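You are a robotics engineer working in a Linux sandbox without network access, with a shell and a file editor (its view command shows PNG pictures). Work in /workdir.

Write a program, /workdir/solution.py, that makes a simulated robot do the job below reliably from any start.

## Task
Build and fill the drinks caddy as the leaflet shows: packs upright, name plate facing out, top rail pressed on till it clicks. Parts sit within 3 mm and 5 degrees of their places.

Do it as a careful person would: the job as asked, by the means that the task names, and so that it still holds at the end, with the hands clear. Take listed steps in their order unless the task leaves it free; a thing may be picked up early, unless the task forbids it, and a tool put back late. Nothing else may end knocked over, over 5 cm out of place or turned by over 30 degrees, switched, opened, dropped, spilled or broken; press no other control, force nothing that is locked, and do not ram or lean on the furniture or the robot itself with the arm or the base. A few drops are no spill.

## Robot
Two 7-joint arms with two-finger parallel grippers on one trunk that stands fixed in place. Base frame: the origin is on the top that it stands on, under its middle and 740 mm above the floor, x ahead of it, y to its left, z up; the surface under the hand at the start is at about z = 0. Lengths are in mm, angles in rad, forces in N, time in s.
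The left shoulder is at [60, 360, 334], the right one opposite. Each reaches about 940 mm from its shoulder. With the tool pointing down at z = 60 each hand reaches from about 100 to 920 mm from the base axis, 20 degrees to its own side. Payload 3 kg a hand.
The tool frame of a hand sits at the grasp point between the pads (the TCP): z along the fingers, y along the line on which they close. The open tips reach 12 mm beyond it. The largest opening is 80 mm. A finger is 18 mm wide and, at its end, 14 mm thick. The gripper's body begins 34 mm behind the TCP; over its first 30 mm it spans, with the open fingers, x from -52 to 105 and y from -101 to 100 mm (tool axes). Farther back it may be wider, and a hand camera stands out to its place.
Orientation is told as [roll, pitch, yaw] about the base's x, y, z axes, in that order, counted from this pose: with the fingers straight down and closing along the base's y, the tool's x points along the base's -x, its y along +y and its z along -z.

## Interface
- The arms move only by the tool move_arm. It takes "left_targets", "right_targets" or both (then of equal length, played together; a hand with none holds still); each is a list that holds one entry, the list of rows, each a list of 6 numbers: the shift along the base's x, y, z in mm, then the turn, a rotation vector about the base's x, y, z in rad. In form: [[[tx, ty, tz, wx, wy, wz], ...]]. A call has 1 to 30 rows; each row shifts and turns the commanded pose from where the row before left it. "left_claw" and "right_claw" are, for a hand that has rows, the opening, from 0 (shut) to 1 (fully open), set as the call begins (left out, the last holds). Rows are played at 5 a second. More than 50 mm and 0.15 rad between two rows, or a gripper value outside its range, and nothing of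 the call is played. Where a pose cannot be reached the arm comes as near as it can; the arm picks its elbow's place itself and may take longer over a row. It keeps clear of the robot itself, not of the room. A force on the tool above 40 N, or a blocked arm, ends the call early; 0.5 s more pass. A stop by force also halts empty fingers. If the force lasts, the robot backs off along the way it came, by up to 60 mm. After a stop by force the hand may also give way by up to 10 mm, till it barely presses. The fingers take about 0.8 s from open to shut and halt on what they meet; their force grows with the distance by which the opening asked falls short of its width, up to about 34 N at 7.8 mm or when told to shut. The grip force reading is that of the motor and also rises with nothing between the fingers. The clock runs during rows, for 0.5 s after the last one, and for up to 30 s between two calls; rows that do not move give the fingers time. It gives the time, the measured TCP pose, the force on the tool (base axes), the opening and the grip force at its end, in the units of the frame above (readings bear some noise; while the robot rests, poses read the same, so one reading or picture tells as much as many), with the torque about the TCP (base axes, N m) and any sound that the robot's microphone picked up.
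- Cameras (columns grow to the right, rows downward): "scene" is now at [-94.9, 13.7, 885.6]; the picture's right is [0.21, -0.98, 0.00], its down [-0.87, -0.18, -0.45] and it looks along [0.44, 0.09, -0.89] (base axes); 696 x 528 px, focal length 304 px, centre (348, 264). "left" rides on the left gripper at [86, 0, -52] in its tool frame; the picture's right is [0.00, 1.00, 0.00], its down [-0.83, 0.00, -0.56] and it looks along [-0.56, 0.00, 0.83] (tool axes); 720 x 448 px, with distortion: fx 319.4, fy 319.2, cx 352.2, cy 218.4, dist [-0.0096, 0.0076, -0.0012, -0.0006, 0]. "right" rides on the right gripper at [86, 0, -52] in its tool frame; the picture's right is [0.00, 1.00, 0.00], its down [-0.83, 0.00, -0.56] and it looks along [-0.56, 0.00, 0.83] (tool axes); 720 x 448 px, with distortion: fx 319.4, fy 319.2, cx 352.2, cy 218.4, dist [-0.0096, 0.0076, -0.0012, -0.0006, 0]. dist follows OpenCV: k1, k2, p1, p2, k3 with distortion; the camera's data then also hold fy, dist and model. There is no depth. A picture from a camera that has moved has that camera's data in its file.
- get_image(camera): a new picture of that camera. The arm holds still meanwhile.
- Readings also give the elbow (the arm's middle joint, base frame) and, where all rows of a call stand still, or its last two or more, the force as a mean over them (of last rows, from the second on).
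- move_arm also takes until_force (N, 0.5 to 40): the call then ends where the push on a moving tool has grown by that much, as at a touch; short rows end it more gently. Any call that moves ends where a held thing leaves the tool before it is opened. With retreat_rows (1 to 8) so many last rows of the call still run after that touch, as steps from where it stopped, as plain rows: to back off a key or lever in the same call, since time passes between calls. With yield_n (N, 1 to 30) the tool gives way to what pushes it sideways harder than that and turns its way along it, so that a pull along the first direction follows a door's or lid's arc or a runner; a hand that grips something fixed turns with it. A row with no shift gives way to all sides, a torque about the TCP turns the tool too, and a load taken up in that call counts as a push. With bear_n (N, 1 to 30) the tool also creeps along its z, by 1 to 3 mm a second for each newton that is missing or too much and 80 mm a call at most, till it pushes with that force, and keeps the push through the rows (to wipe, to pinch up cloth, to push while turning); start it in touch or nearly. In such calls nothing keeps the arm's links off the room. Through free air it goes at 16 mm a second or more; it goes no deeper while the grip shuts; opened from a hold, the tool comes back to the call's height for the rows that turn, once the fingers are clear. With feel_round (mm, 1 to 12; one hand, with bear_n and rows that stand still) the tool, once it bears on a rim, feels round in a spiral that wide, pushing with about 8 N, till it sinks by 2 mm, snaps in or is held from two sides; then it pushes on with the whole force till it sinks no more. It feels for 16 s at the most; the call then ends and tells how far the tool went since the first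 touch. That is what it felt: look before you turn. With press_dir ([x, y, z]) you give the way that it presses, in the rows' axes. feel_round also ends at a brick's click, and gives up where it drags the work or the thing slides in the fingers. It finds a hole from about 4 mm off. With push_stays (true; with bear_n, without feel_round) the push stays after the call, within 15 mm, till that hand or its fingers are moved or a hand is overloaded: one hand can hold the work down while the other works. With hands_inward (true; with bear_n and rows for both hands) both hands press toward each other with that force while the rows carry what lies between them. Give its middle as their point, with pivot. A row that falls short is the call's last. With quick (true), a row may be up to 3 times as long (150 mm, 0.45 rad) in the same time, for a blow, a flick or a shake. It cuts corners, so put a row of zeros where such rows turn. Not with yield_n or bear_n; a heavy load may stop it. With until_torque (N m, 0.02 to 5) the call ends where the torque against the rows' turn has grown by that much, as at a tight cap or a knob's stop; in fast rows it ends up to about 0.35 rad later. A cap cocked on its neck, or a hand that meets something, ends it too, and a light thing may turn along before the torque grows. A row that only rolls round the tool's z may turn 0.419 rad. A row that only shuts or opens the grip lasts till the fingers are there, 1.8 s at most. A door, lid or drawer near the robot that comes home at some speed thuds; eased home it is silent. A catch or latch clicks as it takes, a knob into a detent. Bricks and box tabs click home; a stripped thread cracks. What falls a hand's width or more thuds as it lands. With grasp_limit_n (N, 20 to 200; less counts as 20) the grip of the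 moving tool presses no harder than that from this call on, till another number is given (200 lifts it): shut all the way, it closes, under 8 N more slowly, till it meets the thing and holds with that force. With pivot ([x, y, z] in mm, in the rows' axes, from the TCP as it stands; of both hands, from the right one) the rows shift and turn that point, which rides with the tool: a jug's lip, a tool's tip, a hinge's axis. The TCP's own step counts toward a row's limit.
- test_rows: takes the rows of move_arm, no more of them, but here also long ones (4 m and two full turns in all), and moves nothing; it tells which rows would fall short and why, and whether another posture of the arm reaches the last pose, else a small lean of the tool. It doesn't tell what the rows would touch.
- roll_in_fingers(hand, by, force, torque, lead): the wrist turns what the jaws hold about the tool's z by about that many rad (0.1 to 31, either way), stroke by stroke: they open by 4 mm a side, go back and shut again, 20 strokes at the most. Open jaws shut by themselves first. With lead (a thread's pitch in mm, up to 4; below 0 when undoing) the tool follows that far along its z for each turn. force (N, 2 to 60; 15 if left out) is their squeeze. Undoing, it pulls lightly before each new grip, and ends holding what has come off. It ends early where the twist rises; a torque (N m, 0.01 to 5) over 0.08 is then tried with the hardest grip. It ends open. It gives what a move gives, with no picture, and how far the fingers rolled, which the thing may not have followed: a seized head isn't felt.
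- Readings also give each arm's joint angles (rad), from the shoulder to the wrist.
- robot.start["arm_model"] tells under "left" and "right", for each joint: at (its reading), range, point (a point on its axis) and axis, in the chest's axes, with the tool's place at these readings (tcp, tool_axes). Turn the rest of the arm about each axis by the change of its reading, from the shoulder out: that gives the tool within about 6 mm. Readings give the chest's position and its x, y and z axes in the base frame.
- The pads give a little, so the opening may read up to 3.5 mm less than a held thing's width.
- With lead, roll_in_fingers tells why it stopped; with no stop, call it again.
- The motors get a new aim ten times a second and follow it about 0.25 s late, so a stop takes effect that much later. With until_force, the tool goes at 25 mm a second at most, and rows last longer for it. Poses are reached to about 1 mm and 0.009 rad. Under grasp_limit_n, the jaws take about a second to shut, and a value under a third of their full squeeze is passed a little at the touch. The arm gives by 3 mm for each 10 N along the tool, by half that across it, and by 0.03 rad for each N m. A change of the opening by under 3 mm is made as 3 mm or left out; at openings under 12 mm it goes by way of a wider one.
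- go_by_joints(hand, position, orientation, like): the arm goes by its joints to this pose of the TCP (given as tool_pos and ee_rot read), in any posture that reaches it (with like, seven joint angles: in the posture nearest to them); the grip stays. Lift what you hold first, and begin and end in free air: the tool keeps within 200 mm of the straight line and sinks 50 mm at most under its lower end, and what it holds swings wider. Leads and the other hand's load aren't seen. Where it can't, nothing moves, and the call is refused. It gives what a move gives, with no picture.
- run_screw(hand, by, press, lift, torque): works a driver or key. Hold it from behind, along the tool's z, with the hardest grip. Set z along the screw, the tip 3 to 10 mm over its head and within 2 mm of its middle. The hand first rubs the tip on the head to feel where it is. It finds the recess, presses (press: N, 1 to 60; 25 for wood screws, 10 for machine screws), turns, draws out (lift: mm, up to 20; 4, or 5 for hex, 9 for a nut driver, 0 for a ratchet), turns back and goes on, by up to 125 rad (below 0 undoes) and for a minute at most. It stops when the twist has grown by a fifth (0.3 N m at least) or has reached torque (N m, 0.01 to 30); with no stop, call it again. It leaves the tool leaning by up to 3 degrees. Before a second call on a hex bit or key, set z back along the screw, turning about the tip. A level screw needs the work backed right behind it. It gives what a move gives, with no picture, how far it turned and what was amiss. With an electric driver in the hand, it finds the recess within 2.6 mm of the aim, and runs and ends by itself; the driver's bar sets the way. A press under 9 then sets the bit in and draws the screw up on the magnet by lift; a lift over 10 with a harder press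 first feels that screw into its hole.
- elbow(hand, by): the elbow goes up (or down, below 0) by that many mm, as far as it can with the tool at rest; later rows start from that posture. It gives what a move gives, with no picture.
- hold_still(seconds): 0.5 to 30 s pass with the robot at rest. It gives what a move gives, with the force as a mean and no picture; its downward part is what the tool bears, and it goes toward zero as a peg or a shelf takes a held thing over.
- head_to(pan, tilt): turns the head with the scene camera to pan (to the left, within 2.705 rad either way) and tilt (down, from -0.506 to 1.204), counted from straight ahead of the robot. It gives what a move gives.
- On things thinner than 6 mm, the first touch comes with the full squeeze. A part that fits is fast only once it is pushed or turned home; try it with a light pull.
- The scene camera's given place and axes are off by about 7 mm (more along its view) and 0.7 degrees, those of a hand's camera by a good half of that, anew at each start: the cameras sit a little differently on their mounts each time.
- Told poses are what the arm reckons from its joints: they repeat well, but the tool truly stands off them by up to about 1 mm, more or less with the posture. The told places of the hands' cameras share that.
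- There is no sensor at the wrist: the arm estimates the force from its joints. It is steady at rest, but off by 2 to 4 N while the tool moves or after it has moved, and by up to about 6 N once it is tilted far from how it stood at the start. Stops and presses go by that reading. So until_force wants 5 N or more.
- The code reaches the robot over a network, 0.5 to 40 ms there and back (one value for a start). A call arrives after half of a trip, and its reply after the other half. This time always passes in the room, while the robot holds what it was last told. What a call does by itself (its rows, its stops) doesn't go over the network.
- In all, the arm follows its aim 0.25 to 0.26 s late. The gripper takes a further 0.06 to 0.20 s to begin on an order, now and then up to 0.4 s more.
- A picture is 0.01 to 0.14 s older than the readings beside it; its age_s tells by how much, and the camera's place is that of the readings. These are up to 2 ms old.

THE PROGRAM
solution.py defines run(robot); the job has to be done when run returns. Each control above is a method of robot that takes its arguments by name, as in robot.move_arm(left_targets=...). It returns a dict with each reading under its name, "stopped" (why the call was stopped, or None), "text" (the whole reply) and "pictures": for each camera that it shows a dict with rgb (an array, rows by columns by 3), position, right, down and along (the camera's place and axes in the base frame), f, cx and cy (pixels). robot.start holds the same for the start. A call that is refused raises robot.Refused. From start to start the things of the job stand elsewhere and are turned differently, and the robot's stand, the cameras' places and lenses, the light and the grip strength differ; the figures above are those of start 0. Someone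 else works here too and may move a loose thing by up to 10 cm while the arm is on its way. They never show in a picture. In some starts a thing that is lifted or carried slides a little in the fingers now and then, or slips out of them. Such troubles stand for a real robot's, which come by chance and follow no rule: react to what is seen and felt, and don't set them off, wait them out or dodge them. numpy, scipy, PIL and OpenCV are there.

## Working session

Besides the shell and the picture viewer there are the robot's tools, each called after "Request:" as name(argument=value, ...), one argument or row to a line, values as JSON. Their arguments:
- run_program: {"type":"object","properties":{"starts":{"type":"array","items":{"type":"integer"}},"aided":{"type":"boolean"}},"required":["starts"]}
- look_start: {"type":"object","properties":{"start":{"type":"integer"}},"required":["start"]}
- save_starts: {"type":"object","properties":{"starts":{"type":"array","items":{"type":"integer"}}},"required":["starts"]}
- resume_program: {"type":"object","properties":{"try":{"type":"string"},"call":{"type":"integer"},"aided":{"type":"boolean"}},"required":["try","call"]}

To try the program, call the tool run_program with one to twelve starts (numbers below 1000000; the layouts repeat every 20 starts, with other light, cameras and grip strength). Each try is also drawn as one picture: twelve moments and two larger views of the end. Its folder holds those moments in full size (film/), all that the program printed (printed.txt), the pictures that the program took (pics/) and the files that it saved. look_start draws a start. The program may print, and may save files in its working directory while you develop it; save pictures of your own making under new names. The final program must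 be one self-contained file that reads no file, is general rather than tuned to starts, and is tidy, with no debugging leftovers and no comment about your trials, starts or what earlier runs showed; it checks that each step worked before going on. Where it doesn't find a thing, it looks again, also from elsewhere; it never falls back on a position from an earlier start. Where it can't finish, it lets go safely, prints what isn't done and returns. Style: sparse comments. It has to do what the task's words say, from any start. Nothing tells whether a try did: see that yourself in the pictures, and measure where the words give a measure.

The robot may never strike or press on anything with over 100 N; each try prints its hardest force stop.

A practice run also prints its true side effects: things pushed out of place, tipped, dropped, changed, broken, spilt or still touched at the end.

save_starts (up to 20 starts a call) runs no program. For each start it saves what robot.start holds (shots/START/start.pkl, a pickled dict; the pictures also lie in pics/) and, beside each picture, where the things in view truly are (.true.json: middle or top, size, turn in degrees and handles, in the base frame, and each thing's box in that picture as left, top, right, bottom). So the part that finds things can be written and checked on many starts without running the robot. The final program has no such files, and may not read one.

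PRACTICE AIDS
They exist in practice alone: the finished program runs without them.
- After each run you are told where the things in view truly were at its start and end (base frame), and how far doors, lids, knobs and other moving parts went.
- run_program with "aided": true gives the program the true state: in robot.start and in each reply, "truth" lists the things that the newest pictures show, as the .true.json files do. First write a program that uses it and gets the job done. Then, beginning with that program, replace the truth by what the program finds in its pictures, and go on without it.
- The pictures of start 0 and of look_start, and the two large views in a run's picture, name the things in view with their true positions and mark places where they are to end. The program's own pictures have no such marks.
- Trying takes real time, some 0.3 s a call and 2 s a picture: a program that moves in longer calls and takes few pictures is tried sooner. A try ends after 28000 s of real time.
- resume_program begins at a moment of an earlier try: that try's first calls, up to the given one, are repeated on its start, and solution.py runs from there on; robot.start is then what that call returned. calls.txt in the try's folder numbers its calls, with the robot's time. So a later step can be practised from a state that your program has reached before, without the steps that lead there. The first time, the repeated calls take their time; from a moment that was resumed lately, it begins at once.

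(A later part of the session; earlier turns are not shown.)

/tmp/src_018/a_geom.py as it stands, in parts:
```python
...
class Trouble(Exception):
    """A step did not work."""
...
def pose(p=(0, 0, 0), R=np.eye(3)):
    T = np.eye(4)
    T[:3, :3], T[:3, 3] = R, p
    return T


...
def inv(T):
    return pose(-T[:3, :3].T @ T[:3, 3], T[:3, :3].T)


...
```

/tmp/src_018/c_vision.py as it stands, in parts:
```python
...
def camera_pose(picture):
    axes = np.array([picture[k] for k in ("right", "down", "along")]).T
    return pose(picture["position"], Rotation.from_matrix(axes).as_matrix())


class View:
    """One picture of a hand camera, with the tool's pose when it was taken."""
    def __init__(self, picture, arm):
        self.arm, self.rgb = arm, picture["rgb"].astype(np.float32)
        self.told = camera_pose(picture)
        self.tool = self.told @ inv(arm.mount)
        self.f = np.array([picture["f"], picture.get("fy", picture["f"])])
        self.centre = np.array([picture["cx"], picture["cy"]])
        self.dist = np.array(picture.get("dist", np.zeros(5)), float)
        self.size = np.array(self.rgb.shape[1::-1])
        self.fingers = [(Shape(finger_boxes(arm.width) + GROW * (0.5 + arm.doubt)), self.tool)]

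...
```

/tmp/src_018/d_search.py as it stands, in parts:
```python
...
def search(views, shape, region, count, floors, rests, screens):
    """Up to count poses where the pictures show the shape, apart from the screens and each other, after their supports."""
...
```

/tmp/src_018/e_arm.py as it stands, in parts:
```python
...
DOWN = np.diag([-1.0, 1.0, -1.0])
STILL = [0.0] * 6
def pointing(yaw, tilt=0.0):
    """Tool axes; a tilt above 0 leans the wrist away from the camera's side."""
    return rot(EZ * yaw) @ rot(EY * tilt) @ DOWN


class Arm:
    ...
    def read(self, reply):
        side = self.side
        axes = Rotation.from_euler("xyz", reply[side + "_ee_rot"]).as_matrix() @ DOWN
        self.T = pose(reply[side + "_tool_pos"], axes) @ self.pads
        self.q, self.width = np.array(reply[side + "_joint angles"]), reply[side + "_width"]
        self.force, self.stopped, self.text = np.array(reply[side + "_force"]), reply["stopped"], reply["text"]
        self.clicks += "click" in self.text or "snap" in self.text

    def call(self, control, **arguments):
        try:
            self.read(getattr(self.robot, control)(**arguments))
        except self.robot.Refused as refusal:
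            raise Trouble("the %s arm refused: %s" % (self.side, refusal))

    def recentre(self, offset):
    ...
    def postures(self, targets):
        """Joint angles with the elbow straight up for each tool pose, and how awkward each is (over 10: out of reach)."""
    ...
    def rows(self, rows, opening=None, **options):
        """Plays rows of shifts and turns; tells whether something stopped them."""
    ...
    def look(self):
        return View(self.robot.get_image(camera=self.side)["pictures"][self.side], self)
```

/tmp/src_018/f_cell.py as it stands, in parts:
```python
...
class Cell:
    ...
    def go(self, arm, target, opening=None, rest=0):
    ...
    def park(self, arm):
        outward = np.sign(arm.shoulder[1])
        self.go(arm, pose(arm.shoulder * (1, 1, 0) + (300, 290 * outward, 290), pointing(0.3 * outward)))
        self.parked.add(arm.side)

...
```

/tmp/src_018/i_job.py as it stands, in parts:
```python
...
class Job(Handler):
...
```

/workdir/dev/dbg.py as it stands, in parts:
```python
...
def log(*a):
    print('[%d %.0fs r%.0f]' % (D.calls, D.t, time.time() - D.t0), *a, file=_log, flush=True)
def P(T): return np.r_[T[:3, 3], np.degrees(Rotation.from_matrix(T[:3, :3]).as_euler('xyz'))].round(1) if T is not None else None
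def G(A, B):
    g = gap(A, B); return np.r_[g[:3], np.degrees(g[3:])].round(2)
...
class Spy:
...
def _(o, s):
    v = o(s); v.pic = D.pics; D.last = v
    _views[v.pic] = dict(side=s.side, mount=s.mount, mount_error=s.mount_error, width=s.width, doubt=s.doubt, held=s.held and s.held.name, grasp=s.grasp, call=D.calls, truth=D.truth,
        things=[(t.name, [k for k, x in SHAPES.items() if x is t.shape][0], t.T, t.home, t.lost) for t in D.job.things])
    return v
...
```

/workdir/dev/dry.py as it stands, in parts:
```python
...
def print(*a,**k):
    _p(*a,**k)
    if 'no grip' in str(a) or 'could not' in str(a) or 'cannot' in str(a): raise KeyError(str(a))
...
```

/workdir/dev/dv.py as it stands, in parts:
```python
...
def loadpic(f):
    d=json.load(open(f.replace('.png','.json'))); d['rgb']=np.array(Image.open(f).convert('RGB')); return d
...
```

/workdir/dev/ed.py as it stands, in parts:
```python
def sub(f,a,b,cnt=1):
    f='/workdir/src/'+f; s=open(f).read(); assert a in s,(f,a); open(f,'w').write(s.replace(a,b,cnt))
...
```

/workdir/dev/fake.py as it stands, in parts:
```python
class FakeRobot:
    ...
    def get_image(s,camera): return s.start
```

```bash
cd /workdir && cat dev/fake.py dev/dry0.py dev/dry.py dev/rv.py dev/ed.py dev/om.py; nproc; free -g
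```

```text
class FakeRobot:
    class Refused(Exception): pass
    def __init__(s,n):
        s.start=pickle.load(open(f'shots/{n}/start.pkl','rb')); s.state=dict(s.start); s.rows=0
        s.start['truth']=json.load(open(f'shots/{n}/pics/000_scene.true.json'))['things']
    def move_arm(s,**k):
        for h in ('left','right'):
            if h+'_targets' in k:
                T=pose(s.state[h+'_tool_pos'],Rotation.from_euler('xyz',s.state[h+'_ee_rot']).as_matrix()@DOWN)
                for r in k[h+'_targets'][0]:
                    assert norm(np.array(r[:3]))<=50 and norm(np.array(r[3:]))<=.15,r
                    T=nudged(T,np.array(r)); s.rows+=1
                s.state[h+'_tool_pos']=T[:3,3]; s.state[h+'_ee_rot']=Rotation.from_matrix(T[:3,:3]@DOWN).as_euler('xyz')
        return s.state
    def get_image(s,camera): return s.start
class Dry(Job):
    def survey(s):
        n=s.n; T=json.load(open(f'shots/{n}/pics/000_scene.true.json'))['things']
        sh={'caddy':BASE,'long':SIDE,'thick':MIDDLE,'dark':DIVIDER,'name':PLATE}; nm={'long':'long side','thick':'middle wall','dark':'divider','name':'name plate'}
        for t in T:
            k=t['name'].split()[0]; c=t['centre']; yaw=np.radians(t['yaw'])
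            if k=='caddy': s.base.T=flat(c[0],c[1],0,yaw); s.things.append(s.base)
            elif k in sh: s.things.append(Thing(nm[k],sh[k],flat(c[0],c[1],10,yaw+PI/2*(k=='dark'))))
            elif k in TINTS:
                if t['tilt']<10: R=rot(EZ*yaw)
                elif c[2]==23 and t['tilt']==90: R=rot(EZ*(yaw+PI/2*s.alt))@rot(EY*PI/2*s.flip)
                else: R=rot(EZ*yaw)@rot(EX*np.radians(t['tilt'])*(s.flip if t['tilt']>85 else 1))
                s.things.append(Thing(k,PACK,pose(c-R@(0,0,41),R)))
        dy=-100*(n in (2,5,6,18))
        for x,y in ((226,-55),(272,-55),(318,-55),(226,-195),(272,-195)):
            if min(norm(d.T[:2,3]-(x,y+dy)) for d in s.loose(DIVIDER))>30: s.things.append(Thing('divider',DIVIDER,flat(x,y+dy,10,PI/2)))
        m=s.loose(MIDDLE)[0]
        for k in (70,135):
            U=m.T@flat(0,-k*np.sign(m.T[0,1]),0)
            if min(norm(d.T[:2,3]-U[:2,3]) for d in s.loose(SIDE))>30: s.things.append(Thing('long side',SIDE,U))
        m=s.loose(MIDDLE)[0]; s.things.append(Thing('top rail',RAIL,m.T@flat(0,70*np.sign(m.T[0,1]),0)))
        dy=-100*(n in (2,5,6,18)); s.leaflet.T=leaning(492,180+dy); s.things.append(s.leaflet); s.outlines=s.trays()
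        for k,spots in (('orange',[(457,-92),(460,-20),(410,50),(520,-420)]),('coffee',[(463,-125),(500,-380),(450,-400)]),('mint',[(420,-23),(410,50),(520,-420)]),('cocoa',[(396,-165),(500,-380),(450,-400)]),('chai',[(380,-89),(420,-100),(460,-20),(410,50),(520,-420)]),('malt',[(446,-17),(420,40),(500,-380),(450,-400)])):
            if k not in [t.name for t in s.things]:
                for x,y in spots:
                    U=flat(x,y+dy,10,-PI/2)
                    if not overlaps(PACK,U,s.screens(),-1+1e-3): break
                s.things.append(Thing(k,PACK,U))
    def spot(s,*a): return True
    def feel_grasp(s,*a): return 1
    def hand_over(s,giver,goals):
        th=giver.held; Job.hand_over(s,giver,goals); s.log.append('<H%d,%d>'%(giver.meet,s.other(giver).postures([s.other(giver).T])[1][0]))
    def let_go(s,arm,*a):
        arm.meet=arm.postures([arm.T])[1][0]; Job.let_go(s,arm,*a)
    def close_on(s,thing,grip,away):
        s.robot.w=grip.width; return Job.close_on(s,thing,grip,away)
    def face_plate(s,*a): pass
    def press(s,arm,goal): arm.shift(-EZ*10)
    def check(s,arm,thing,home): thing.home,thing.T=home,s.base.T@home
    def take(s,thing,grip):
        r=Job.take(s,thing,grip); a=thing.T@grip.grasp
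        s.log.append('%s%s(%.1f%s;c%.0f)'%(thing.name[:3],'' if grip.arm.side=='right' else '/L',np.arccos(-a[2,2]*.99999),',x%d'%grip.grasp[0,3] if abs(grip.grasp[0,3])>24 else '',grip.cost))
        return r
    def set_down(s,grip):
        s.log.append('>aside' if grip.goal[2,2]>.9 else '>lying'); Job.set_down(s,grip)
    def insert(s,arm,home,i):
        b=s.base.T@home@arm.grasp; s.log.append('>%.1f;%d '%(np.arccos(-b[2,2]*.99999),arm.postures([b])[1][0])); Job.insert(s,arm,home,i)
class FR(FakeRobot):
    def move_arm(s,**k):
        for h in ('left','right'):
            if h+'_claw' in k: s.state[h+'_width']=k[h+'_claw']*80 or s.w-1
        return FakeRobot.move_arm(s,**k)
Arm.look=lambda s:None

snap=lambda views,shape,T,*a,**k:T
fit=lambda views,shape,T,*a,**k:T
support=lambda *a,**k:1

_route=Job.route
def route(s,arm,target):
    try: return _route(s,arm,target)
    except Trouble:
        poses,q=s.waypoints(arm,[arm.aim,target])
        print('NO WAY',arm.side,arm.held and arm.held.name,arm.aim[:3,3],arm.aim[:3,2],'->',target[:3,3],target[:3,2],'q',q[:2],'room',s.clearance(arm,poses).round(0)[:14]); raise
Job.route=route
_p=print
def print(*a,**k):
    _p(*a,**k)
    if 'no grip' in str(a) or 'could not' in str(a) or 'cannot' in str(a): raise KeyError(str(a))
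for n in eval(os.environ.get('N','range(20)')):
    t0=time.time(); r=FR(n); j=Dry(r); j.n=n; j.log=[]; j.alt=0; j.flip=int(os.environ.get('F',1))
    try: j.work(); j.finish()
    except (Trouble,KeyError) as e: _p('FAIL')
    _p(n,'rows',r.rows,'%.0fs'%(time.time()-t0),''.join(j.log),flush=True)
import io
SHAPES={k:v for k,v in list(globals().items()) if isinstance(v,Shape)}
class Unpk(pickle.Unpickler):
    def persistent_load(s,k): return None if k in('robot','view') else SHAPES[k]
    def find_class(s,m,n): return (lambda name: globals()[name]) if n=='eval' else super().find_class(m,n)
class Run:
    def __init__(s,d):
        s.d=d; s.V=Unpk(open(d+'/views.pkl','rb')).load(); s.files=[f for f in sorted(glob.glob(d+'/pics/*_[lr]*.png'),key=lambda f:int(os.path.basename(f).split('_')[0])) if '/000_' not in f]
    def view(s,k,late=False):
        v=s.V[k]; a=FakeArm.__new__(FakeArm); a.__dict__.update(v)
        if late:
            w=[x for x in s.V.values() if x['side']==v['side']][-1]; a.mount_error=w['mount_error']; a.doubt=0
        V=View(loadpic(s.files[k-1]),a); V.info=v; return V
    def things(s,k): return [(n,SHAPES[sh] if isinstance(sh,str) else sh,T,home,lost) for n,sh,T,home,lost in s.V[k]['things']]
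    def truth(s,k,name): return [t for t in s.V[k]['truth'] if name in t['name']]
def P(T): return np.r_[T[:3, 3], np.degrees(Rotation.from_matrix(T[:3, :3]).as_euler('xyz'))].round(1)
def sub(f,a,b,cnt=1):
    f='/workdir/src/'+f; s=open(f).read(); assert a in s,(f,a); open(f,'w').write(s.replace(a,b,cnt))
def between(f,a,b,new):
    f='/workdir/src/'+f; s=open(f).read(); i=s.index(a); j=s.index(b,i+1) if b else len(s); open(f,'w').write(s[:i]+new+s[j:])
import sys,glob
from PIL import Image, ImageDraw
import argparse
a=argparse.ArgumentParser(); a.add_argument('dir'); a.add_argument('ids',nargs='*'); a.add_argument('-c',type=int,default=2); a.add_argument('-s',type=float,default=1); a.add_argument('-b',default=None)
a=a.parse_args(); ims=[]
for i in a.ids:
    for f in sorted(glob.glob(f'{a.dir}/o{int(i):03d}_*.jpg')):
        im=Image.open(f)
        if a.b: im=im.crop(eval(a.b))
        im=im.resize((int(im.width*a.s),int(im.height*a.s)),Image.LANCZOS); ImageDraw.Draw(im).text((3,3),f.split('/')[-1],fill=(255,255,0)); ims.append(im)
w,h=ims[0].size; M=Image.new('RGB',(w*a.c,h*((len(ims)+a.c-1)//a.c)))
for i,im in enumerate(ims): M.paste(im,((i%a.c)*w,(i//a.c)*h))
M.save('v/m.png')
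2
               total        used        free      shared  buff/cache   available
Mem:               3           0           3           0           0           3
Swap:              0           0           0
```

```bash
cd /workdir && cat dev/dv.py; ls runs | tail -12; ls runs/018_start43 | head -30; head -c 1500 runs/018_start43/calls.txt
```

```text
import json,glob,os,sys,pickle,time
from PIL import Image
np.set_printoptions(precision=3,suppress=True,linewidth=170)
class FakeArm:
    def __init__(s,start,hand):
        p=start['pictures'][hand]
        ax=Rotation.from_matrix(np.array([p[k] for k in ('right','down','along')]).T).as_matrix()
        tool=pose(start[hand+'_tool_pos'],Rotation.from_euler('xyz',start[hand+'_ee_rot']).as_matrix()@np.diag([-1.,1,-1]))
        s.mount=inv(tool)@pose(p['position'],ax); s.mount_error=np.eye(4); s.width=80.; s.doubt=6.; s.name=hand
def loadpic(f):
    d=json.load(open(f.replace('.png','.json'))); d['rgb']=np.array(Image.open(f).convert('RGB')); return d
def getview(run,i,arms,width=80):
    f=glob.glob(f'{run}/pics/{i:03d}_[lr]*.png')[0]; h=f.split('_')[-1][:-4]
    arms[h].width=width
    v=View(loadpic(f),arms[h]); v.file=f; return v
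def draw(v,items,scale=2,screens=(),gamma=0.8,crop=None):
    im=(255*(v.rgb/255)**gamma).astype(np.uint8); im=cv2.resize(im,None,fx=scale,fy=scale,interpolation=cv2.INTER_CUBIC)
    for shape,T in items:
        E=Edges(v,shape,T,4,screens)
        if not E.count: continue
        off,r=E.match(1.5); ed=shape.outline(apply(inv(T),v.camera[:3,3]))
        for k,o,rr in zip(E.index,off,r):
            uv=(v.project(apply(T,ed[k,:6].reshape(2,3)))+.5)*scale-.5
            col=(0,255,0) if abs(o)<0.7 and rr>.3 else (255,255,0) if abs(o)<1.5 and rr>.3 else (255,0,0)
            m=uv.mean(0); uv=m+(uv-m)*0.6
            cv2.line(im,tuple((uv[0]*16).astype(int)),tuple((uv[1]*16).astype(int)),col,1,cv2.LINE_AA,4)
    return np.ascontiguousarray(im[::-1,::-1])
def save(ims,f='v/a.png',cols=2):
    h=max(i.shape[0] for i in ims); w=max(i.shape[1] for i in ims)
    M=np.zeros((h*((len(ims)+cols-1)//cols),w*cols,3),np.uint8)
    for k,i in enumerate(ims): M[(k//cols)*h:(k//cols)*h+i.shape[0],(k%cols)*w:(k%cols)*w+i.shape[1]]=i
    Image.fromarray(M).save(f)
014_start24
015_start28
016_start28
017_start25
017_start30
017_start31
018_start40
018_start43
018_start45
018_start47
018_start49
018_start53
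calls.txt
film
film.png
log.txt
o022_spot_nameplate.jpg
o023_spot_berry.jpg
o024_grasp_berry.jpg
o025_spot_berry.jpg
o026_spot_nameplate.jpg
o027_grasp_nameplate.jpg
o027_spot_base.jpg
o028_grasp_nameplate.jpg
o028_spot_base.jpg
o029_sits_nameplate.jpg
o029_spot_base.jpg
o030_spot_longside.jpg
o031_grasp_longside.jpg
o033_grasp_longside.jpg
o034_grasp_longside.jpg
o034_spot_base.jpg
o035_grasp_longside.jpg
o035_spot_base.jpg
o036_sits_longside.jpg
o036_spot_base.jpg
o037_spot_longside.jpg
o038_grasp_longside.jpg
o038_spot_base.jpg
o039_grasp_longside.jpg
o039_spot_base.jpg
o040_sits_longside.jpg
1 3.1 s move_arm
2 5.4 s move_arm
3 5.5 s get_image
4 8.1 s move_arm
5 8.1 s get_image
6 11.5 s move_arm
7 11.5 s get_image
8 13.3 s move_arm
9 13.4 s get_image
10 19.7 s move_arm
11 19.7 s get_image
12 23.1 s move_arm
13 23.2 s get_image
14 26.6 s move_arm
15 26.6 s get_image
16 29.6 s move_arm
17 29.7 s get_image
18 32.3 s move_arm
19 32.3 s get_image
20 46.3 s move_arm
21 47.0 s move_arm
22 49.4 s move_arm
23 49.5 s get_image
24 53.1 s move_arm
25 53.1 s get_image
26 56.4 s move_arm
27 56.4 s get_image
28 62.0 s move_arm
29 62.0 s get_image
30 64.1 s move_arm
31 64.1 s get_image
32 66.9 s move_arm
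33 67.0 s get_image
34 70.8 s move_arm
35 70.8 s get_image
36 78.0 s move_arm
37 78.0 s get_image
38 81.7 s move_arm
39 81.7 s get_image
40 84.5 s move_arm
41 84.5 s get_image
42 86.9 s move_arm
43 87.0 s get_image
44 90.4 s move_arm
45 90.4 s get_image
46 125.6 s move_arm
47 125.6 s get_image
48 134.1 s move_arm
49 134.2 s get_image
50 136.2 s move_arm
51 137.3 s move_arm
52 138.4 s move_arm
53 139.8 s move_arm
54 143.9 s move_arm
55 144.0 s get_image
56 147.1 s move_arm
57 148.0 s move_arm
58 149.3 s move_arm
59 149.4 s get_image
60 156.2 s move_arm
61 156.2 s get_image
62 158.1 s move_arm
63 159.3 s move_arm
64 160.2 s move_arm
65 161.6 s move_arm
66 166.7 s move_arm
67 166.8 s get_image
68 171.7 s move_arm
69 171.7 s get_image
70 173.4 s move_arm
71 175.8 s move_arm
72 179.4 s move_arm
73 180.3 s move_arm
74 181.6 s move_arm
75 184.2 s move_arm
76 184.2 s get_image
77 193.9 s
```

```bash
cd /workdir && cat runs/018_start43/pics/003_left.json 2>/dev/null | head -c 700 || true; ls runs/018_start43/pics | head -5; python3 - <<'E'
import re,glob,numpy as np
for d in sorted(glob.glob('runs/01[78]*')):
    q=[];
    for l in open(d+'/log.txt'):
        m=re.search(r' q \[(.*?)\]',l)
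        if m and 'lag' in l: q.append([float(x) for x in m.group(1).split()])
    q=np.array(q); a=np.abs(q[:,2])
    print(d,len(q),[(t,int((a>t).sum())) for t in (0.3,0.6,0.9,1.3)], 'min q2',q[:,1].min())
E
grep -n "lag" runs/018_start43/log.txt | awk '{print $1,$2}' > /dev/null; grep -E "lag|INSTALL|PRINT|UNFOLD|unfolded" runs/018_start43/log.txt | sed -e 's/lag \[[^]]*\]//' | tail -60 | cut -c1-150
```

```text
000_left.json
000_left.png
000_right.json
000_right.png
000_scene.json
[321 701s r1397]        q [ 1.77 -0.86 -1.61  2.64 -0.43  0.4   2.07]
[323 705s r1401]        q [ 2.34 -0.78 -1.68  2.15 -0.57  1.26  1.02]
[325 708s r1405]        q [ 2.85 -1.3  -1.56  1.79 -1.26  2.14  0.15]
[325 708s r1405] UNFOLD [ 2.85 -1.3  -1.56  1.79 -1.26  2.14  0.15]
[326 709s r1406]        q [ 2.86 -1.3  -1.56  1.79 -1.26  2.14  0.14]
[327 710s r1407] unfolded [ 2.86 -1.22 -1.62  1.79 -1.2   2.08  0.12]
[328 710s r1407]        q [ 2.85 -1.24 -1.6   1.79 -1.22  2.09  0.13]
[328 710s r1407] UNFOLD [ 2.85 -1.24 -1.6   1.79 -1.22  2.09  0.13]
[329 711s r1408]        q [ 2.86 -1.24 -1.61  1.79 -1.22  2.09  0.12]
[330 712s r1409] unfolded [ 2.86 -1.24 -1.61  1.79 -1.22  2.09  0.12]
[331 713s r1410]        q [ 2.85 -1.23 -1.61  1.79 -1.22  2.09  0.12]
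[331 713s r1410] UNFOLD [ 2.85 -1.23 -1.61  1.79 -1.22  2.09  0.12]
[332 714s r1410]        q [ 2.86 -1.23 -1.61  1.78 -1.22  2.09  0.12]
[333 714s r1412] unfolded [ 2.86 -1.23 -1.61  1.78 -1.22  2.09  0.12]
[333 714s r1412] PRINT chai: the right hand fell short
[334 720s r1418]        q [ 1.77 -0.87 -1.62  2.64 -0.45  0.39  2.07]
[336 724s r1422]        q [ 2.35 -0.79 -1.68  2.15 -0.57  1.27  1.01]
[338 727s r1426]        q [ 2.86 -1.29 -1.57  1.79 -1.26  2.13  0.14]
[338 727s r1426] UNFOLD [ 2.86 -1.29 -1.57  1.79 -1.26  2.13  0.14]
[339 728s r1426]        q [ 2.86 -1.29 -1.57  1.78 -1.26  2.13  0.14]
[340 729s r1427] unfolded [ 2.85 -1.23 -1.61  1.79 -1.21  2.08  0.13]
[341 729s r1428]        q [ 2.85 -1.23 -1.61  1.79 -1.21  2.08  0.12]
[341 729s r1428] UNFOLD [ 2.85 -1.23 -1.61  1.79 -1.21  2.08  0.12]
[342 730s r1429]        q [ 2.85 -1.23 -1.61  1.79 -1.21  2.08  0.12]
[343 731s r1429] unfolded [ 2.85 -1.23 -1.61  1.79 -1.21  2.08  0.12]
[344 732s r1430]        q [ 2.85 -1.24 -1.6   1.78 -1.22  2.09  0.12]
[344 732s r1430] UNFOLD [ 2.85 -1.24 -1.6   1.78 -1.22  2.09  0.12]
[345 733s r1431]        q [ 2.85 -1.24 -1.6   1.78 -1.22  2.09  0.12]
[346 733s r1431] unfolded [ 2.85 -1.24 -1.6   1.78 -1.22  2.09  0.12]
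[346 733s r1431] PRINT chai: the right hand fell short
[347 740s r1437]        q [ 1.78 -0.87 -1.62  2.63 -0.45  0.4   2.07]
[349 743s r1442]        q [ 2.35 -0.79 -1.68  2.15 -0.58  1.27  1.02]
[351 746s r1446]        q [ 2.85 -1.2  -1.63  1.8  -1.19  2.05  0.12]
[351 746s r1446] UNFOLD [ 2.85 -1.2  -1.63  1.8  -1.19  2.05  0.12]
[352 747s r1447]        q [ 2.85 -1.28 -1.58  1.79 -1.25  2.12  0.14]
[353 748s r1448] unfolded [ 2.86 -1.23 -1.61  1.8  -1.21  2.08  0.12]
[354 748s r1449]        q [ 2.86 -1.23 -1.61  1.8  -1.21  2.08  0.12]
[354 748s r1449] UNFOLD [ 2.86 -1.23 -1.61  1.8  -1.21  2.08  0.12]
[355 749s r1450]        q [ 2.86 -1.23 -1.61  1.79 -1.21  2.08  0.12]
[356 750s r1450] unfolded [ 2.86 -1.23 -1.61  1.79 -1.21  2.08  0.12]
[357 751s r1451]        q [ 2.86 -1.23 -1.61  1.79 -1.21  2.08  0.12]
[357 751s r1451] UNFOLD [ 2.86 -1.23 -1.61  1.79 -1.21  2.08  0.12]
[358 752s r1452]        q [ 2.86 -1.23 -1.61  1.78 -1.22  2.08  0.11]
[359 752s r1453] unfolded [ 2.86 -1.23 -1.61  1.78 -1.22  2.08  0.11]
[359 752s r1453] PRINT chai: the right hand fell short
[360 758s r1459]        q [ 1.78 -0.86 -1.61  2.64 -0.43  0.4   2.07]
[362 762s r1463]        q [ 2.34 -0.78 -1.68  2.15 -0.57  1.26  1.02]
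[364 765s r1467]        q [ 2.85 -1.3  -1.57  1.79 -1.25  2.13  0.14]
[364 765s r1467] UNFOLD [ 2.85 -1.3  -1.57  1.79 -1.25  2.13  0.14]
[365 766s r1468]        q [ 2.86 -1.29 -1.57  1.79 -1.25  2.14  0.14]
[366 767s r1469] unfolded [ 2.86 -1.22 -1.61  1.79 -1.2   2.08  0.12]
[367 767s r1470]        q [ 2.85 -1.22 -1.61  1.8  -1.21  2.08  0.12]
[367 767s r1470] UNFOLD [ 2.85 -1.22 -1.61  1.8  -1.21  2.08  0.12]
[368 768s r1471]        q [ 2.86 -1.22 -1.61  1.79 -1.2   2.08  0.12]
[369 769s r1472] unfolded [ 2.86 -1.22 -1.61  1.79 -1.2   2.08  0.12]
[370 770s r1473]        q [ 2.86 -1.24 -1.6   1.79 -1.22  2.09  0.12]
[370 770s r1473] UNFOLD [ 2.86 -1.24 -1.6   1.79 -1.22  2.09  0.12]
[371 771s r1474]        q [ 2.86 -1.24 -1.61  1.78 -1.22  2.09  0.12]
[372 771s r1475] unfolded [ 2.86 -1.24 -1.61  1.78 -1.22  2.09  0.12]
[372 771s r1475] PRINT chai: the right hand fell shortTraceback (most recent call last):
  File "<stdin>", line 7, in <module>
IndexError: too many indices for array: array is 1-dimensional, but 2 were indexed
```

```bash
cd /workdir && cat runs/018_start43/pics/000_left.json | tr -d ' \n' | head -c 700; echo; python3 - <<'E'
import re,glob,numpy as np
for d in sorted(glob.glob('runs/01[78]*')):
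    q=[];
    for l in open(d+'/log.txt'):
        m=re.search(r' q \[(.*?)\]',l)
        if m and 'lag' in l: q.append([float(x) for x in m.group(1).split()])
    if not q: continue
    q=np.array(q); a=np.abs(q[:,2])
    print(d,len(q),[(t,int((a>t).sum())) for t in (0.3,0.6,0.9,1.3)], 'min q2',q[:,1].min())
E
grep -E "move_arm r|lag" runs/018_start43/log.txt | awk '/move_arm r/{p=$0; getline; n=split(p,a," p "); sub(/ F .*/,"",a[2]); s=$0; sub(/.*\] q/,"q",s); print $1, a[2], s}' | awk 'NR%3==0' | head -60
```

```text
{"position":[480.0,269.8,313.1],"right":[0.0013,1.0,-0.0008],"down":[0.8277,-0.0007,0.5612],"along":[0.5612,-0.0014,-0.8277],"f":319.4,"cx":352.2,"cy":218.4,"fy":319.2,"dist":[-0.0096,0.0076,-0.0012,-0.0006,0],"model":"radial","age_s":0.03}
runs/018_start40 293 [(0.3, 239), (0.6, 185), (0.9, 159), (1.3, 130)] min q2 -1.12
runs/018_start43 259 [(0.3, 195), (0.6, 97), (0.9, 70), (1.3, 64)] min q2 -1.31
runs/018_start45 60 [(0.3, 41), (0.6, 26), (0.9, 23), (1.3, 19)] min q2 -0.85
runs/018_start47 317 [(0.3, 253), (0.6, 177), (0.9, 147), (1.3, 97)] min q2 -1.23
runs/018_start49 102 [(0.3, 91), (0.6, 87), (0.9, 64), (1.3, 40)] min q2 -1.09
runs/018_start53 465 [(0.3, 369), (0.6, 331), (0.9, 136), (1.3, 48)] min q2 -1.07
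[24 [421.1, -403.2, 241.1] q [ 0.07 -0.44 -0.17  2.78 -0.24  0.81 -1.51]
[30 [336.5, -129.4, 223.0] q [ 0.63 -0.36  0.04  2.75  0.1   0.84  0.6 ]
[36 [293.6, 123.4, 152.1] q [0.61 0.27 0.58 2.33 1.94 0.15 0.79]
[42 [291.1, 130.0, 155.4] q [ 0.58  0.29  0.55  2.24 -0.24  0.66 -0.27]
[48 [379.8, -235.0, 122.8] q [-0.1  -0.13  0.53  2.85 -0.26  0.49 -0.92]
[52 [379.9, -234.8, 82.8] q [-0.15  0.06  0.52  2.81 -0.56  0.42 -0.68]
[56 [564.8, -248.4, 72.9] q [-0.12  0.46  0.31  2.19 -0.15  0.72  0.31]
[60 [319.7, -228.0, 78.3] q [-0.19  0.04  0.36  2.93  1.57  0.77  0.24]
[64 [319.8, -228.0, 37.5] q [-0.19  0.24  0.34  2.85  1.66  0.71  0.08]
[68 [233.9, 146.8, 54.2] q [ 0.7   0.54  0.48  2.22  2.7   0.31 -0.07]
[72 [233.5, 145.1, 37.6] q [ 0.72  0.58  0.46  2.23  2.71  0.36 -0.1 ]
[75 [238.6, 173.4, 170.6] q [0.72 0.26 0.5  2.28 0.38 0.49 1.74]
[91 [359.0, -649.1, 289.9] q [-0.36 -0.38 -0.4   2.56 -0.17  0.94 -0.33]
[185 [227.2, -173.7, 52.0] q [ 0.45  0.07  0.41  2.94 -0.57  0.52 -0.15]
[188 [315.8, 181.3, 129.1] q [0.67 0.56 0.42 1.88 0.13 0.94 0.96]
[192 [315.4, 181.1, 72.3] q [0.69 0.67 0.39 1.87 0.11 0.85 0.94]
[195 [300.8, 176.6, 185.1] q [0.72 0.31 0.38 2.12 0.36 0.69 1.49]
[200 [226.3, -34.0, 52.5] q [ 0.63  0.24  0.42  2.68 -0.45  0.46 -0.1 ]
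[203 [317.7, 125.0, 130.1] q [0.61 0.39 0.44 2.15 0.01 0.74 1.01]
[207 [319.0, 124.5, 109.9] q [ 0.62  0.43  0.42  2.15 -0.01  0.7   1.01]
[210 [319.8, 125.0, 83.2] q [ 0.64  0.49  0.4   2.14 -0.03  0.65  1.02]
[213 [317.0, 124.3, 109.6] q [0.62 0.43 0.42 2.15 0.   0.71 1.01]
[216 [317.1, 124.8, 60.7] q [ 0.66  0.54  0.38  2.13 -0.04  0.61  1.04]
[219 [299.6, 128.0, 185.6] q [ 0.57  0.4   0.55  1.95 -0.07  1.18  0.44]
[224 [272.6, -219.3, 50.3] q [ 1.43  0.07 -0.88  3.03 -0.61  0.21 -0.42]
[227 [272.2, 67.9, 129.3] q [ 1.88  0.28 -0.79  2.38  0.57  0.74  0.63]
[236 [271.4, 68.7, 114.6] q [ 1.87  0.32 -0.76  2.38  0.62  0.71  0.61]
[239 [270.8, 67.7, 107.7] q [ 1.88  0.35 -0.77  2.38  0.65  0.71  0.59]
[242 [271.1, 68.8, 58.1] q [ 1.77  0.48 -0.64  2.34  0.8   0.65  0.47]
[246 [566.0, -251.1, 111.9] q [ 1.17  0.51 -0.85  2.26  0.02  0.67 -1.24]
[250 [566.4, -250.6, 73.1] q [ 1.09  0.59 -0.76  2.25  0.08  0.59 -1.25]
[254 [559.4, -189.2, 200.9] q [ 1.24  0.41 -1.1   2.15  0.92  1.19 -0.44]
[262 [314.4, 264.6, 143.2] q [ 1.61  0.83 -0.68  1.48  0.84  1.31  0.68]
[265 [314.7, 264.4, 128.8] q [ 1.58  0.84 -0.64  1.49  0.83  1.28  0.67]
[271 [461.9, -86.1, 212.5] q [ 2.54 -0.35 -1.96  2.18 -0.14  1.13  0.69]
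[276 [469.3, -36.7, 202.0] q [ 2.86 -1.24 -1.6   1.79 -1.22  2.09  0.13]
[280 [473.9, -38.0, 202.2] q [ 2.86 -1.24 -1.61  1.78 -1.22  2.09  0.12]
[286 [468.1, -36.3, 201.6] q [ 2.85 -1.23 -1.61  1.8  -1.21  2.08  0.13]
[290 [472.2, -37.2, 202.8] q [ 2.85 -1.24 -1.6   1.78 -1.22  2.09  0.13]
[295 [473.6, -149.7, 204.2] q [ 1.77 -0.87 -1.61  2.64 -0.45  0.4   2.08]
[300 [468.6, -36.9, 202.3] q [ 2.86 -1.28 -1.58  1.79 -1.24  2.12  0.14]
[305 [471.4, -38.1, 202.6] q [ 2.85 -1.24 -1.6   1.79 -1.22  2.09  0.12]
[310 [461.4, -85.2, 213.8] q [ 2.35 -0.79 -1.68  2.15 -0.57  1.27  1.02]
[315 [469.6, -36.9, 202.0] q [ 2.86 -1.23 -1.61  1.79 -1.22  2.09  0.12]
[319 [473.7, -37.9, 202.8] q [ 2.86 -1.23 -1.61  1.78 -1.22  2.09  0.11]
[325 [467.5, -36.4, 200.8] q [ 2.85 -1.3  -1.56  1.79 -1.26  2.14  0.15]
[329 [471.1, -36.5, 202.7] q [ 2.86 -1.24 -1.61  1.79 -1.22  2.09  0.12]
[334 [474.9, -149.8, 203.6] q [ 1.77 -0.87 -1.62  2.64 -0.45  0.39  2.07]
[339 [471.5, -37.4, 202.4] q [ 2.86 -1.29 -1.57  1.78 -1.26  2.13  0.14]
[344 [474.1, -37.8, 202.4] q [ 2.85 -1.24 -1.6   1.78 -1.22  2.09  0.12]
[349 [461.5, -85.3, 212.4] q [ 2.35 -0.79 -1.68  2.15 -0.58  1.27  1.02]
[354 [468.8, -36.8, 201.2] q [ 2.86 -1.23 -1.61  1.8  -1.21  2.08  0.12]
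[358 [473.9, -37.9, 202.2] q [ 2.86 -1.23 -1.61  1.78 -1.22  2.08  0.11]
[364 [467.3, -36.6, 200.9] q [ 2.85 -1.3  -1.57  1.79 -1.25  2.13  0.14]
[368 [471.2, -37.3, 202.5] q [ 2.86 -1.22 -1.61  1.79 -1.2   2.08  0.12]
```

```bash
cd /workdir && cat > /tmp/e.py <<'E'
from ed import *
sub('c_vision.py','''        self.told = camera_pose(picture)
        self.tool = self.told @ inv(arm.mount)
''','''        # The readings tell the tool's place best, the picture's data its axes.
        self.tool = pose(arm.T[:3, 3], camera_pose(picture)[:3, :3] @ arm.mount[:3, :3].T)
        self.told = self.tool @ arm.mount
''')
sub('e_arm.py','''            self.read(getattr(self.robot, control)(**arguments))
        except self.robot.Refused as refusal:
            raise Trouble("the %s arm refused: %s" % (self.side, refusal))
''','''            reply = getattr(self.robot, control)(**arguments)
        except self.robot.Refused as refusal:
            raise Trouble("the %s arm refused: %s" % (self.side, refusal))
        self.read(reply)
        return reply
''')
sub('e_arm.py','''self.robot.get_image(camera=self.side)["pictures"]''','''self.call("get_image", camera=self.side)["pictures"]''')
E
PYTHONPATH=dev python3 /tmp/e.py
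sed -i 's/_views\[v.pic\] = dict(side=s.side, /_views[v.pic] = dict(side=s.side, T=s.T, /' dev/dbg.py
python3 - <<'E'
s=open('/workdir/dev/rv.py').read()
s=s.replace("        V=View(loadpic(s.files[k-1]),a)","        if 'T' not in v: a.T=camera_pose(loadpic(s.files[k-1]))@inv(a.mount)\n        V=View(loadpic(s.files[k-1]),a)")
open('/workdir/dev/rv.py','w').write(s)
E
cat > /tmp/x.py <<'E'
def run(robot):
    robot=Spy(robot); j=Job(robot); a=j.arms['right']; j.park(j.arms['left']); j.outlines=j.outlines[1:]
    def show(t): log(t,'q',a.q,'T',P(a.T),'lag',G(a.aim,a.T),'up',a.postures([a.T])[0][0])
    def byj(T,like=None):
        k={} if like is None else {'like':[float(x) for x in like]}
        try:
            a.call('go_by_joints',hand='right',position=T[:3,3].tolist(),orientation=Rotation.from_matrix(T[:3,:3]@DOWN).as_euler('xyz').tolist(),**k); a.aim=T
        except Trouble as e: log('refused',e)
    A=pose((560,-190,200),pointing(0.3)); j.go(a,A); show('A')
    a.call('elbow',hand='right',by=-60); show('down60')
    a.rows([STILL]); show('still')
    a.call('elbow',hand='right',by=200); show('up200')
    a.rows([STILL]); show('still')
    a.call('elbow',hand='right',by=-100); show('down100')
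    B=pose((400,-200,280),pointing(0.3)); j.go(a,B); show('B')
    a.call('elbow',hand='right',by=200); show('up200')
    j.go(a,A); show('A')
    a.call('elbow',hand='right',by=200); show('up200')
    q=a.postures([A])[0][0]; fl=q.copy(); fl[0]+=1.7; fl[1]*=-1.5; fl[2]=-1.9
    byj(A,fl); show('flipped')
    a.call('elbow',hand='right',by=200); show('up200')
    byj(A,q); show('upright')
    a.rows([STILL]); show('still')
    C=pose((300,150,220),pointing(1.5,0.3)); byj(C,a.postures([C])[0][0]); show('C')
    a.rows([STILL]); show('still')
    byj(A,q); show('A')
    j.go(a,C); show('C by rows')
    byj(C,a.postures([C])[0][0]); show('C')
    a.look(); show('look')
    log('END')
E
dev/md.sh None - /tmp/x.py
```

```text
(no output)
```

Request:
run_program(
  starts=[0],
)

```text
start 0: the program crashed; ended at 30 s after 18 calls; force stops 0; side effects: none; picture: runs/019_start0/film.png
truly, at the start (base frame, mm): caddy base middle [294.0, 171.0, 9.0], turned -90.0 degrees; long side middle [228.0, 467.0, 37.0], turned -87.0 degrees; long side middle [293.0, 470.0, 37.0], turned -87.0 degrees; thick middle wall middle [363.0, 474.0, 44.0], turned -87.0 degrees; dark divider middle [226.0, -55.0, 33.0], turned 0.0 degrees; dark divider middle [226.0, -195.0, 33.0], turned 0.0 degrees; dark divider middle [272.0, -55.0, 33.0], turned 0.0 degrees; dark divider middle [272.0, -195.0, 33.0], turned 0.0 degrees; dark divider middle [318.0, -55.0, 33.0], turned 0.0 degrees; name plate middle [318.0, -195.0, 27.0], turned -90.0 degrees; orange drink pack middle [377.0, -160.0, 51.0], turned -152.0 degrees; cocoa drink pack middle [447.0, 41.0, 41.0], turned -169.0 degrees; lemon drink pack middle [529.0, -315.0, 23.0], turned 56.0 degrees; mint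 drink pack middle [364.0, -71.0, 51.0], turned -89.0 degrees; berry drink pack middle [402.0, -327.0, 23.0], turned 105.0 degrees; coffee drink pack middle [463.0, -125.0, 51.0], turned 5.0 degrees
truly, at the end (base frame, mm): caddy base middle [294.0, 171.0, 9.0], turned -90.0 degrees; long side middle [228.0, 467.0, 37.0], turned -87.0 degrees; long side middle [293.0, 470.0, 37.0], turned -87.0 degrees; thick middle wall middle [363.0, 474.0, 44.0], turned -87.0 degrees; dark divider middle [226.0, -55.0, 33.0], turned 0.0 degrees; dark divider middle [226.0, -195.0, 33.0], turned 0.0 degrees; dark divider middle [272.0, -55.0, 33.0], turned 0.0 degrees; dark divider middle [272.0, -195.0, 33.0], turned 0.0 degrees; dark divider middle [318.0, -55.0, 33.0], turned 0.0 degrees; name plate middle [318.0, -195.0, 27.0], turned -90.0 degrees; orange drink pack middle [377.0, -160.0, 51.0], turned -152.0 degrees; cocoa drink pack middle [447.0, 41.0, 41.0], turned -169.0 degrees; lemon drink pack middle [529.0, -315.0, 23.0], turned 56.0 degrees; mint drink pack middle [364.0, -71.0, 51.0], turned -89.0 degrees; berry drink pack middle [402.0, -327.0, 23.0], turned 105.0 degrees; coffee drink pack middle [463.0, -125.0, 51.0], turned 5.0 degrees
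Traceback (most recent call last):
  File "solution.py", line 2091, in run
    j.go(a,C); show('C by rows')
    ~~~~^^^^^
  File "solution.py", line 1968, in <lambda>
    orig = getattr(cls, name); setattr(cls, name, lambda s, *a, **k: f(orig, s, *a, **k))
                                                                     ~^^^^^^^^^^^^^^^^^^
  File "solution.py", line 2038, in _
    try: return o(s, arm, target, *a, **k)
                ~^^^^^^^^^^^^^^^^^^^^^^^^^
  File "solution.py", line 1036, in go
    arm.follow(self.route(arm, target), opening, rest)
               ~~~~~~~~~~^^^^^^^^^^^^^
  File "solution.py", line 998, in route
    poses, q = self.waypoints(arm, [arm.aim, target])
               ~~~~~~~~~~~~~~^^^^^^^^^^^^^^^^^^^^^^^^
  File "solution.py", line 988, in waypoints
    raise Trouble("the place is out of the %s hand's reach" % arm.side)
<run_path>.Trouble: the place is out of the right hand's reach
```

```bash
cd /workdir && cut -c1-260 runs/019_start0/log.txt | grep -v "      lag"
```

```text
[1 4s r5]     move_arm l 14 {} p [359.9, 650.0, 290.3] F [-0.3, -0.5, 1.0] w 80.1 gf 0.0  
[2 5s r6]     move_arm r 4 {} p [559.8, -190.4, 199.7] F [-1.0, -0.6, 0.0] w 80.1 gf 0.1  
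[2 5s r6] A q [ 0.25  0.13  0.08  2.28 -0.02  0.73  0.04] T [ 559.8 -190.4  199.7  180.     0.  -162.9] lag [-0.12 -0.24 -0.18  0.   -0.   -0.03] up [0.33 0.13 0.   2.28 0.   0.73 0.03]
[3 7s r10]     elbow r 0 {'hand': 'right', 'by': -60} p [559.9, -190.5, 199.9] F [0.0, 0.9, -1.0] w 80.1 gf 0.0  
[3 7s r10] down60 q [-1.02  0.65  1.4   2.23 -0.81  0.97  0.58] T [ 559.9 -190.5  199.9 -179.9    0.1 -162.9] lag [-0.02 -0.34  0.02 -0.08 -0.14 -0.03] up [ 0.33  0.13  0.    2.28 -0.    0.73  0.03]
[4 8s r11]     move_arm r 1 {} p [559.8, -190.3, 199.8] F [-0.1, 1.1, -0.9] w 80.1 gf 0.0  
[4 8s r11] still q [-1.02  0.65  1.4   2.23 -0.81  0.97  0.58] T [ 559.8 -190.3  199.8  180.     0.  -162.9] lag [-0.12 -0.14 -0.08  0.   -0.   -0.03] up [0.33 0.13 0.   2.28 0.   0.73 0.03]
[5 9s r13]     elbow r 0 {'hand': 'right', 'by': 200} p [559.7, -190.0, 199.9] F [-1.7, -0.1, -1.2] w 80.1 gf 0.1  right hand out of reach, approached as far as the arm can: row 1
[5 9s r13] up200 q [-0.63  0.22  0.96  2.28 -0.27  0.76  0.22] T [ 559.7 -190.   199.9  179.9    0.  -162.9] lag [-0.22  0.16  0.02  0.11  0.03 -0.03] up [0.33 0.13 0.   2.28 0.   0.73 0.03]
[6 10s r13]     move_arm r 1 {} p [559.7, -190.2, 199.8] F [-1.6, -0.1, -1.2] w 80.1 gf 0.2  
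[6 10s r13] still q [-0.63  0.22  0.96  2.28 -0.27  0.76  0.22] T [ 559.7 -190.2  199.8  180.     0.  -162.9] lag [-0.22 -0.04 -0.08  0.   -0.   -0.03] up [0.33 0.13 0.   2.28 0.   0.73 0.03]
[7 12s r15]     elbow r 0 {'hand': 'right', 'by': -100} p [560.0, -190.7, 199.9] F [-0.5, 0.4, -0.6] w 80.1 gf 0.0  
[7 12s r15] down100 q [-1.05  0.86  1.49  2.2  -1.    1.12  0.69] T [ 560.  -190.7  199.9 -180.     0.1 -163. ] lag [ 0.08 -0.54  0.02  0.03 -0.11 -0.15] up [ 0.33  0.13  0.    2.28 -0.    0.73  0.03]
[8 14s r18]     move_arm r 6 {} p [399.9, -199.9, 279.5] F [-1.2, 0.4, -0.2] w 80.1 gf 0.0  
[8 14s r18] B q [-1.54  0.98  2.07  2.62 -0.86  1.28  0.83] T [ 399.9 -199.9  279.5 -180.     0.1 -162.9] lag [-0.06  0.06 -0.3   0.02 -0.07 -0.07] up [ 0.44 -0.47  0.    2.69 -0.    0.92  0.14]
[9 15s r20]     elbow r 0 {'hand': 'right', 'by': 200} p [400.1, -199.9, 280.4] F [0.1, 0.5, 0.9] w 80.1 gf 0.1  right hand out of reach, approached as far as the arm can: row 1
[9 15s r20] up200 q [-2.33  0.5   2.77  2.68 -0.21  0.94  0.31] T [ 400.1 -199.9  280.4 -180.     0.  -162.9] lag [ 0.14  0.06  0.6  -0.01  0.04 -0.07] up [ 0.44 -0.47  0.    2.68  0.    0.92  0.14]
[10 17s r21]     move_arm r 6 {} p [560.2, -190.1, 200.6] F [0.1, -0.8, 0.8] w 80.1 gf 0.0  
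[10 17s r21] A q [-1.99 -0.19  2.31  2.28  0.2   0.75 -0.12] T [ 560.2 -190.1  200.6 -180.    -0.1 -162.9] lag [ 0.12 -0.06  0.36 -0.02  0.07 -0.07] up [0.33 0.13 0.   2.28 0.   0.74 0.03]
[11 18s r22]     elbow r 0 {'hand': 'right', 'by': 200} p [560.2, -190.1, 200.7] F [0.1, -0.8, 0.9] w 80.1 gf 0.1  right hand out of reach, approached as far as the arm can: row 1
[11 18s r22] up200 q [-1.99 -0.19  2.31  2.28  0.2   0.75 -0.12] T [ 560.2 -190.1  200.7 -180.     0.  -162.9] lag [ 0.12 -0.06  0.46  0.01 -0.04 -0.07] up [0.33 0.13 0.   2.28 0.   0.73 0.03]
[12 22s r26]     go_by_joints r 0 {'hand': 'right', 'position': [560.0, -190.0, 200.0], 'orientation': [0.0, 0.0, 0.3], 'like': [2.027414348441397, -0.1899555614509072, -1.9, 2.281902582836394, 1.1262255775079666e-05, 0.7330732884521423, 0.02791519068853887]} 
[12 22s r26] flipped q [ 0.03 -0.26  0.27  2.31 -0.06  0.75  0.15] T [ 568.3 -213.8  386.1 -175.4   19.4 -168.5] lag [  8.3  -23.8  186.1    0.41 -19.94  -6.39] up [ 0.3  -0.25  0.    2.31 -0.17  0.76  0.22]
[13 23s r28]     elbow r 0 {'hand': 'right', 'by': 200} p [568.3, -213.7, 386.0] F [0.3, -0.5, 0.2] w 80.1 gf 0.0  right hand out of reach, approached as far as the arm can: row 1 | stops so far: 1
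[13 23s r28] up200 q [ 0.02 -0.26  0.27  2.31 -0.06  0.75  0.15] T [ 568.3 -213.7  386.  -175.4   19.4 -168.5] lag [  8.3  -23.7  186.     0.41 -19.94  -6.39] up [ 0.3  -0.25  0.    2.31 -0.17  0.76  0.22]
[14 25s r29]     go_by_joints r 0 {'hand': 'right', 'position': [560.0, -190.0, 200.0], 'orientation': [0.0, 0.0, 0.3], 'like': [0.3274143484413967, 0.12663704096727146, 0.0, 2.281902582836394, 1.1262255775079666e-05, 0.7330732884521423, 0.02791519068853887]} 
[14 25s r29] upright q [ 0.3   0.13  0.03  2.28 -0.    0.73  0.03] T [ 559.9 -189.6  199.9  179.8   -0.1 -162.8] lag [-0.1   0.4  -0.1   0.13  0.16 -0.  ] up [0.33 0.13 0.   2.28 0.   0.74 0.02]
[15 25s r30]     move_arm r 1 {} p [559.7, -190.2, 199.8] F [-1.0, 0.1, 0.1] w 80.1 gf 0.2  stops so far: 1
[15 25s r30] still q [ 0.3   0.13  0.03  2.28 -0.    0.73  0.03] T [ 559.7 -190.2  199.8  179.8   -0.1 -162.9] lag [-0.3  -0.2  -0.2   0.13  0.16 -0.11] up [0.33 0.13 0.   2.28 0.   0.73 0.03]
[16 27s r33]     go_by_joints r 0 {'hand': 'right', 'position': [300.0, 150.0, 220.0], 'orientation': [0.0, 0.30000000000000004, 1.5], 'like': [1.161073903272186, 0.3280685673612922, 0.0, 1.8850968868115001, -0.10492042991086281, 1.214159931052749, -0.28759197
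[16 27s r33] C q [ 1.19  0.33 -0.03  1.88 -0.1   1.22 -0.29] T [ 299.4  150.8  220.7 -179.8  -17.3  -94.2] lag [-0.6   0.8   0.7  -0.13 -0.21 -0.1 ] up [ 1.16  0.33  0.    1.88 -0.11  1.22 -0.28]
[17 28s r34]     move_arm r 1 {} p [299.9, 150.3, 220.4] F [-0.6, -1.3, -0.2] w 80.1 gf 0.1  stops so far: 1
[17 28s r34] still q [ 1.19  0.33 -0.03  1.88 -0.1   1.22 -0.29] T [ 299.9  150.3  220.4 -179.9  -17.3  -94.4] lag [-0.1   0.3   0.4  -0.12 -0.1  -0.31] up [ 1.16  0.33  0.    1.88 -0.11  1.22 -0.28]
[18 30s r37]     go_by_joints r 0 {'hand': 'right', 'position': [560.0, -190.0, 200.0], 'orientation': [0.0, 0.0, 0.3], 'like': [0.3274143484413967, 0.12663704096727146, 0.0, 2.281902582836394, 1.1262255775079666e-05, 0.7330732884521423, 0.02791519068853887]} 
[18 30s r37] A q [ 0.36  0.13 -0.04  2.28  0.01  0.73  0.02] T [ 560.1 -190.3  200.   179.7    0.  -162.9] lag [ 0.1  -0.3   0.    0.27  0.08 -0.11] up [0.33 0.13 0.   2.28 0.01 0.73 0.02]
[18 30s r37] go failed right [ 300.   150.   220.  -180.   -17.2  -94.1] at [ 560.1 -190.3  200.   179.7    0.  -162.9] q [ 0.36  0.13 -0.04  2.28  0.01  0.73  0.02] planned [ 1.16  0.33  0.    1.89 -0.1   1.21 -0.29]
```

```bash
cd /workdir && grep go_by runs/019_start0/log.txt | sed -e "s/{.*}//" | cut -c1-400; cat runs/019_start0/calls.txt
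```

```text
[12 22s r26]     go_by_joints r 0  p [568.3, -213.8, 386.1] F [0.3, -0.5, 0.1] w 80.1 gf 0.0 STOP (right hand): the arm was blocked the right wrist leant on something, up to 18 N | stops so far: 1 | stopped (right hand): the arm was blocked; the commanded pose is now the measured one
[14 25s r29]     go_by_joints r 0  p [559.9, -189.6, 199.9] F [-1.0, -0.2, 0.4] w 80.1 gf 0.1  stops so far: 1
[16 27s r33]     go_by_joints r 0  p [299.4, 150.8, 220.7] F [-0.1, -1.4, -0.1] w 80.1 gf 0.0  stops so far: 1
[18 30s r37]     go_by_joints r 0  p [560.1, -190.3, 200.0] F [-1.6, 1.1, 0.7] w 80.1 gf 0.0  stops so far: 1
1 3.5 s move_arm
2 4.8 s move_arm
3 7.3 s elbow
4 8.0 s move_arm
5 9.4 s elbow
6 10.2 s move_arm
7 11.9 s elbow
8 13.6 s move_arm
9 15.4 s elbow
10 17.2 s move_arm
11 18.0 s elbow
12 22.3 s go_by_joints
13 23.1 s elbow
14 24.6 s go_by_joints
15 25.3 s move_arm
16 27.4 s go_by_joints
17 28.1 s move_arm
18 30.2 s go_by_joints
```

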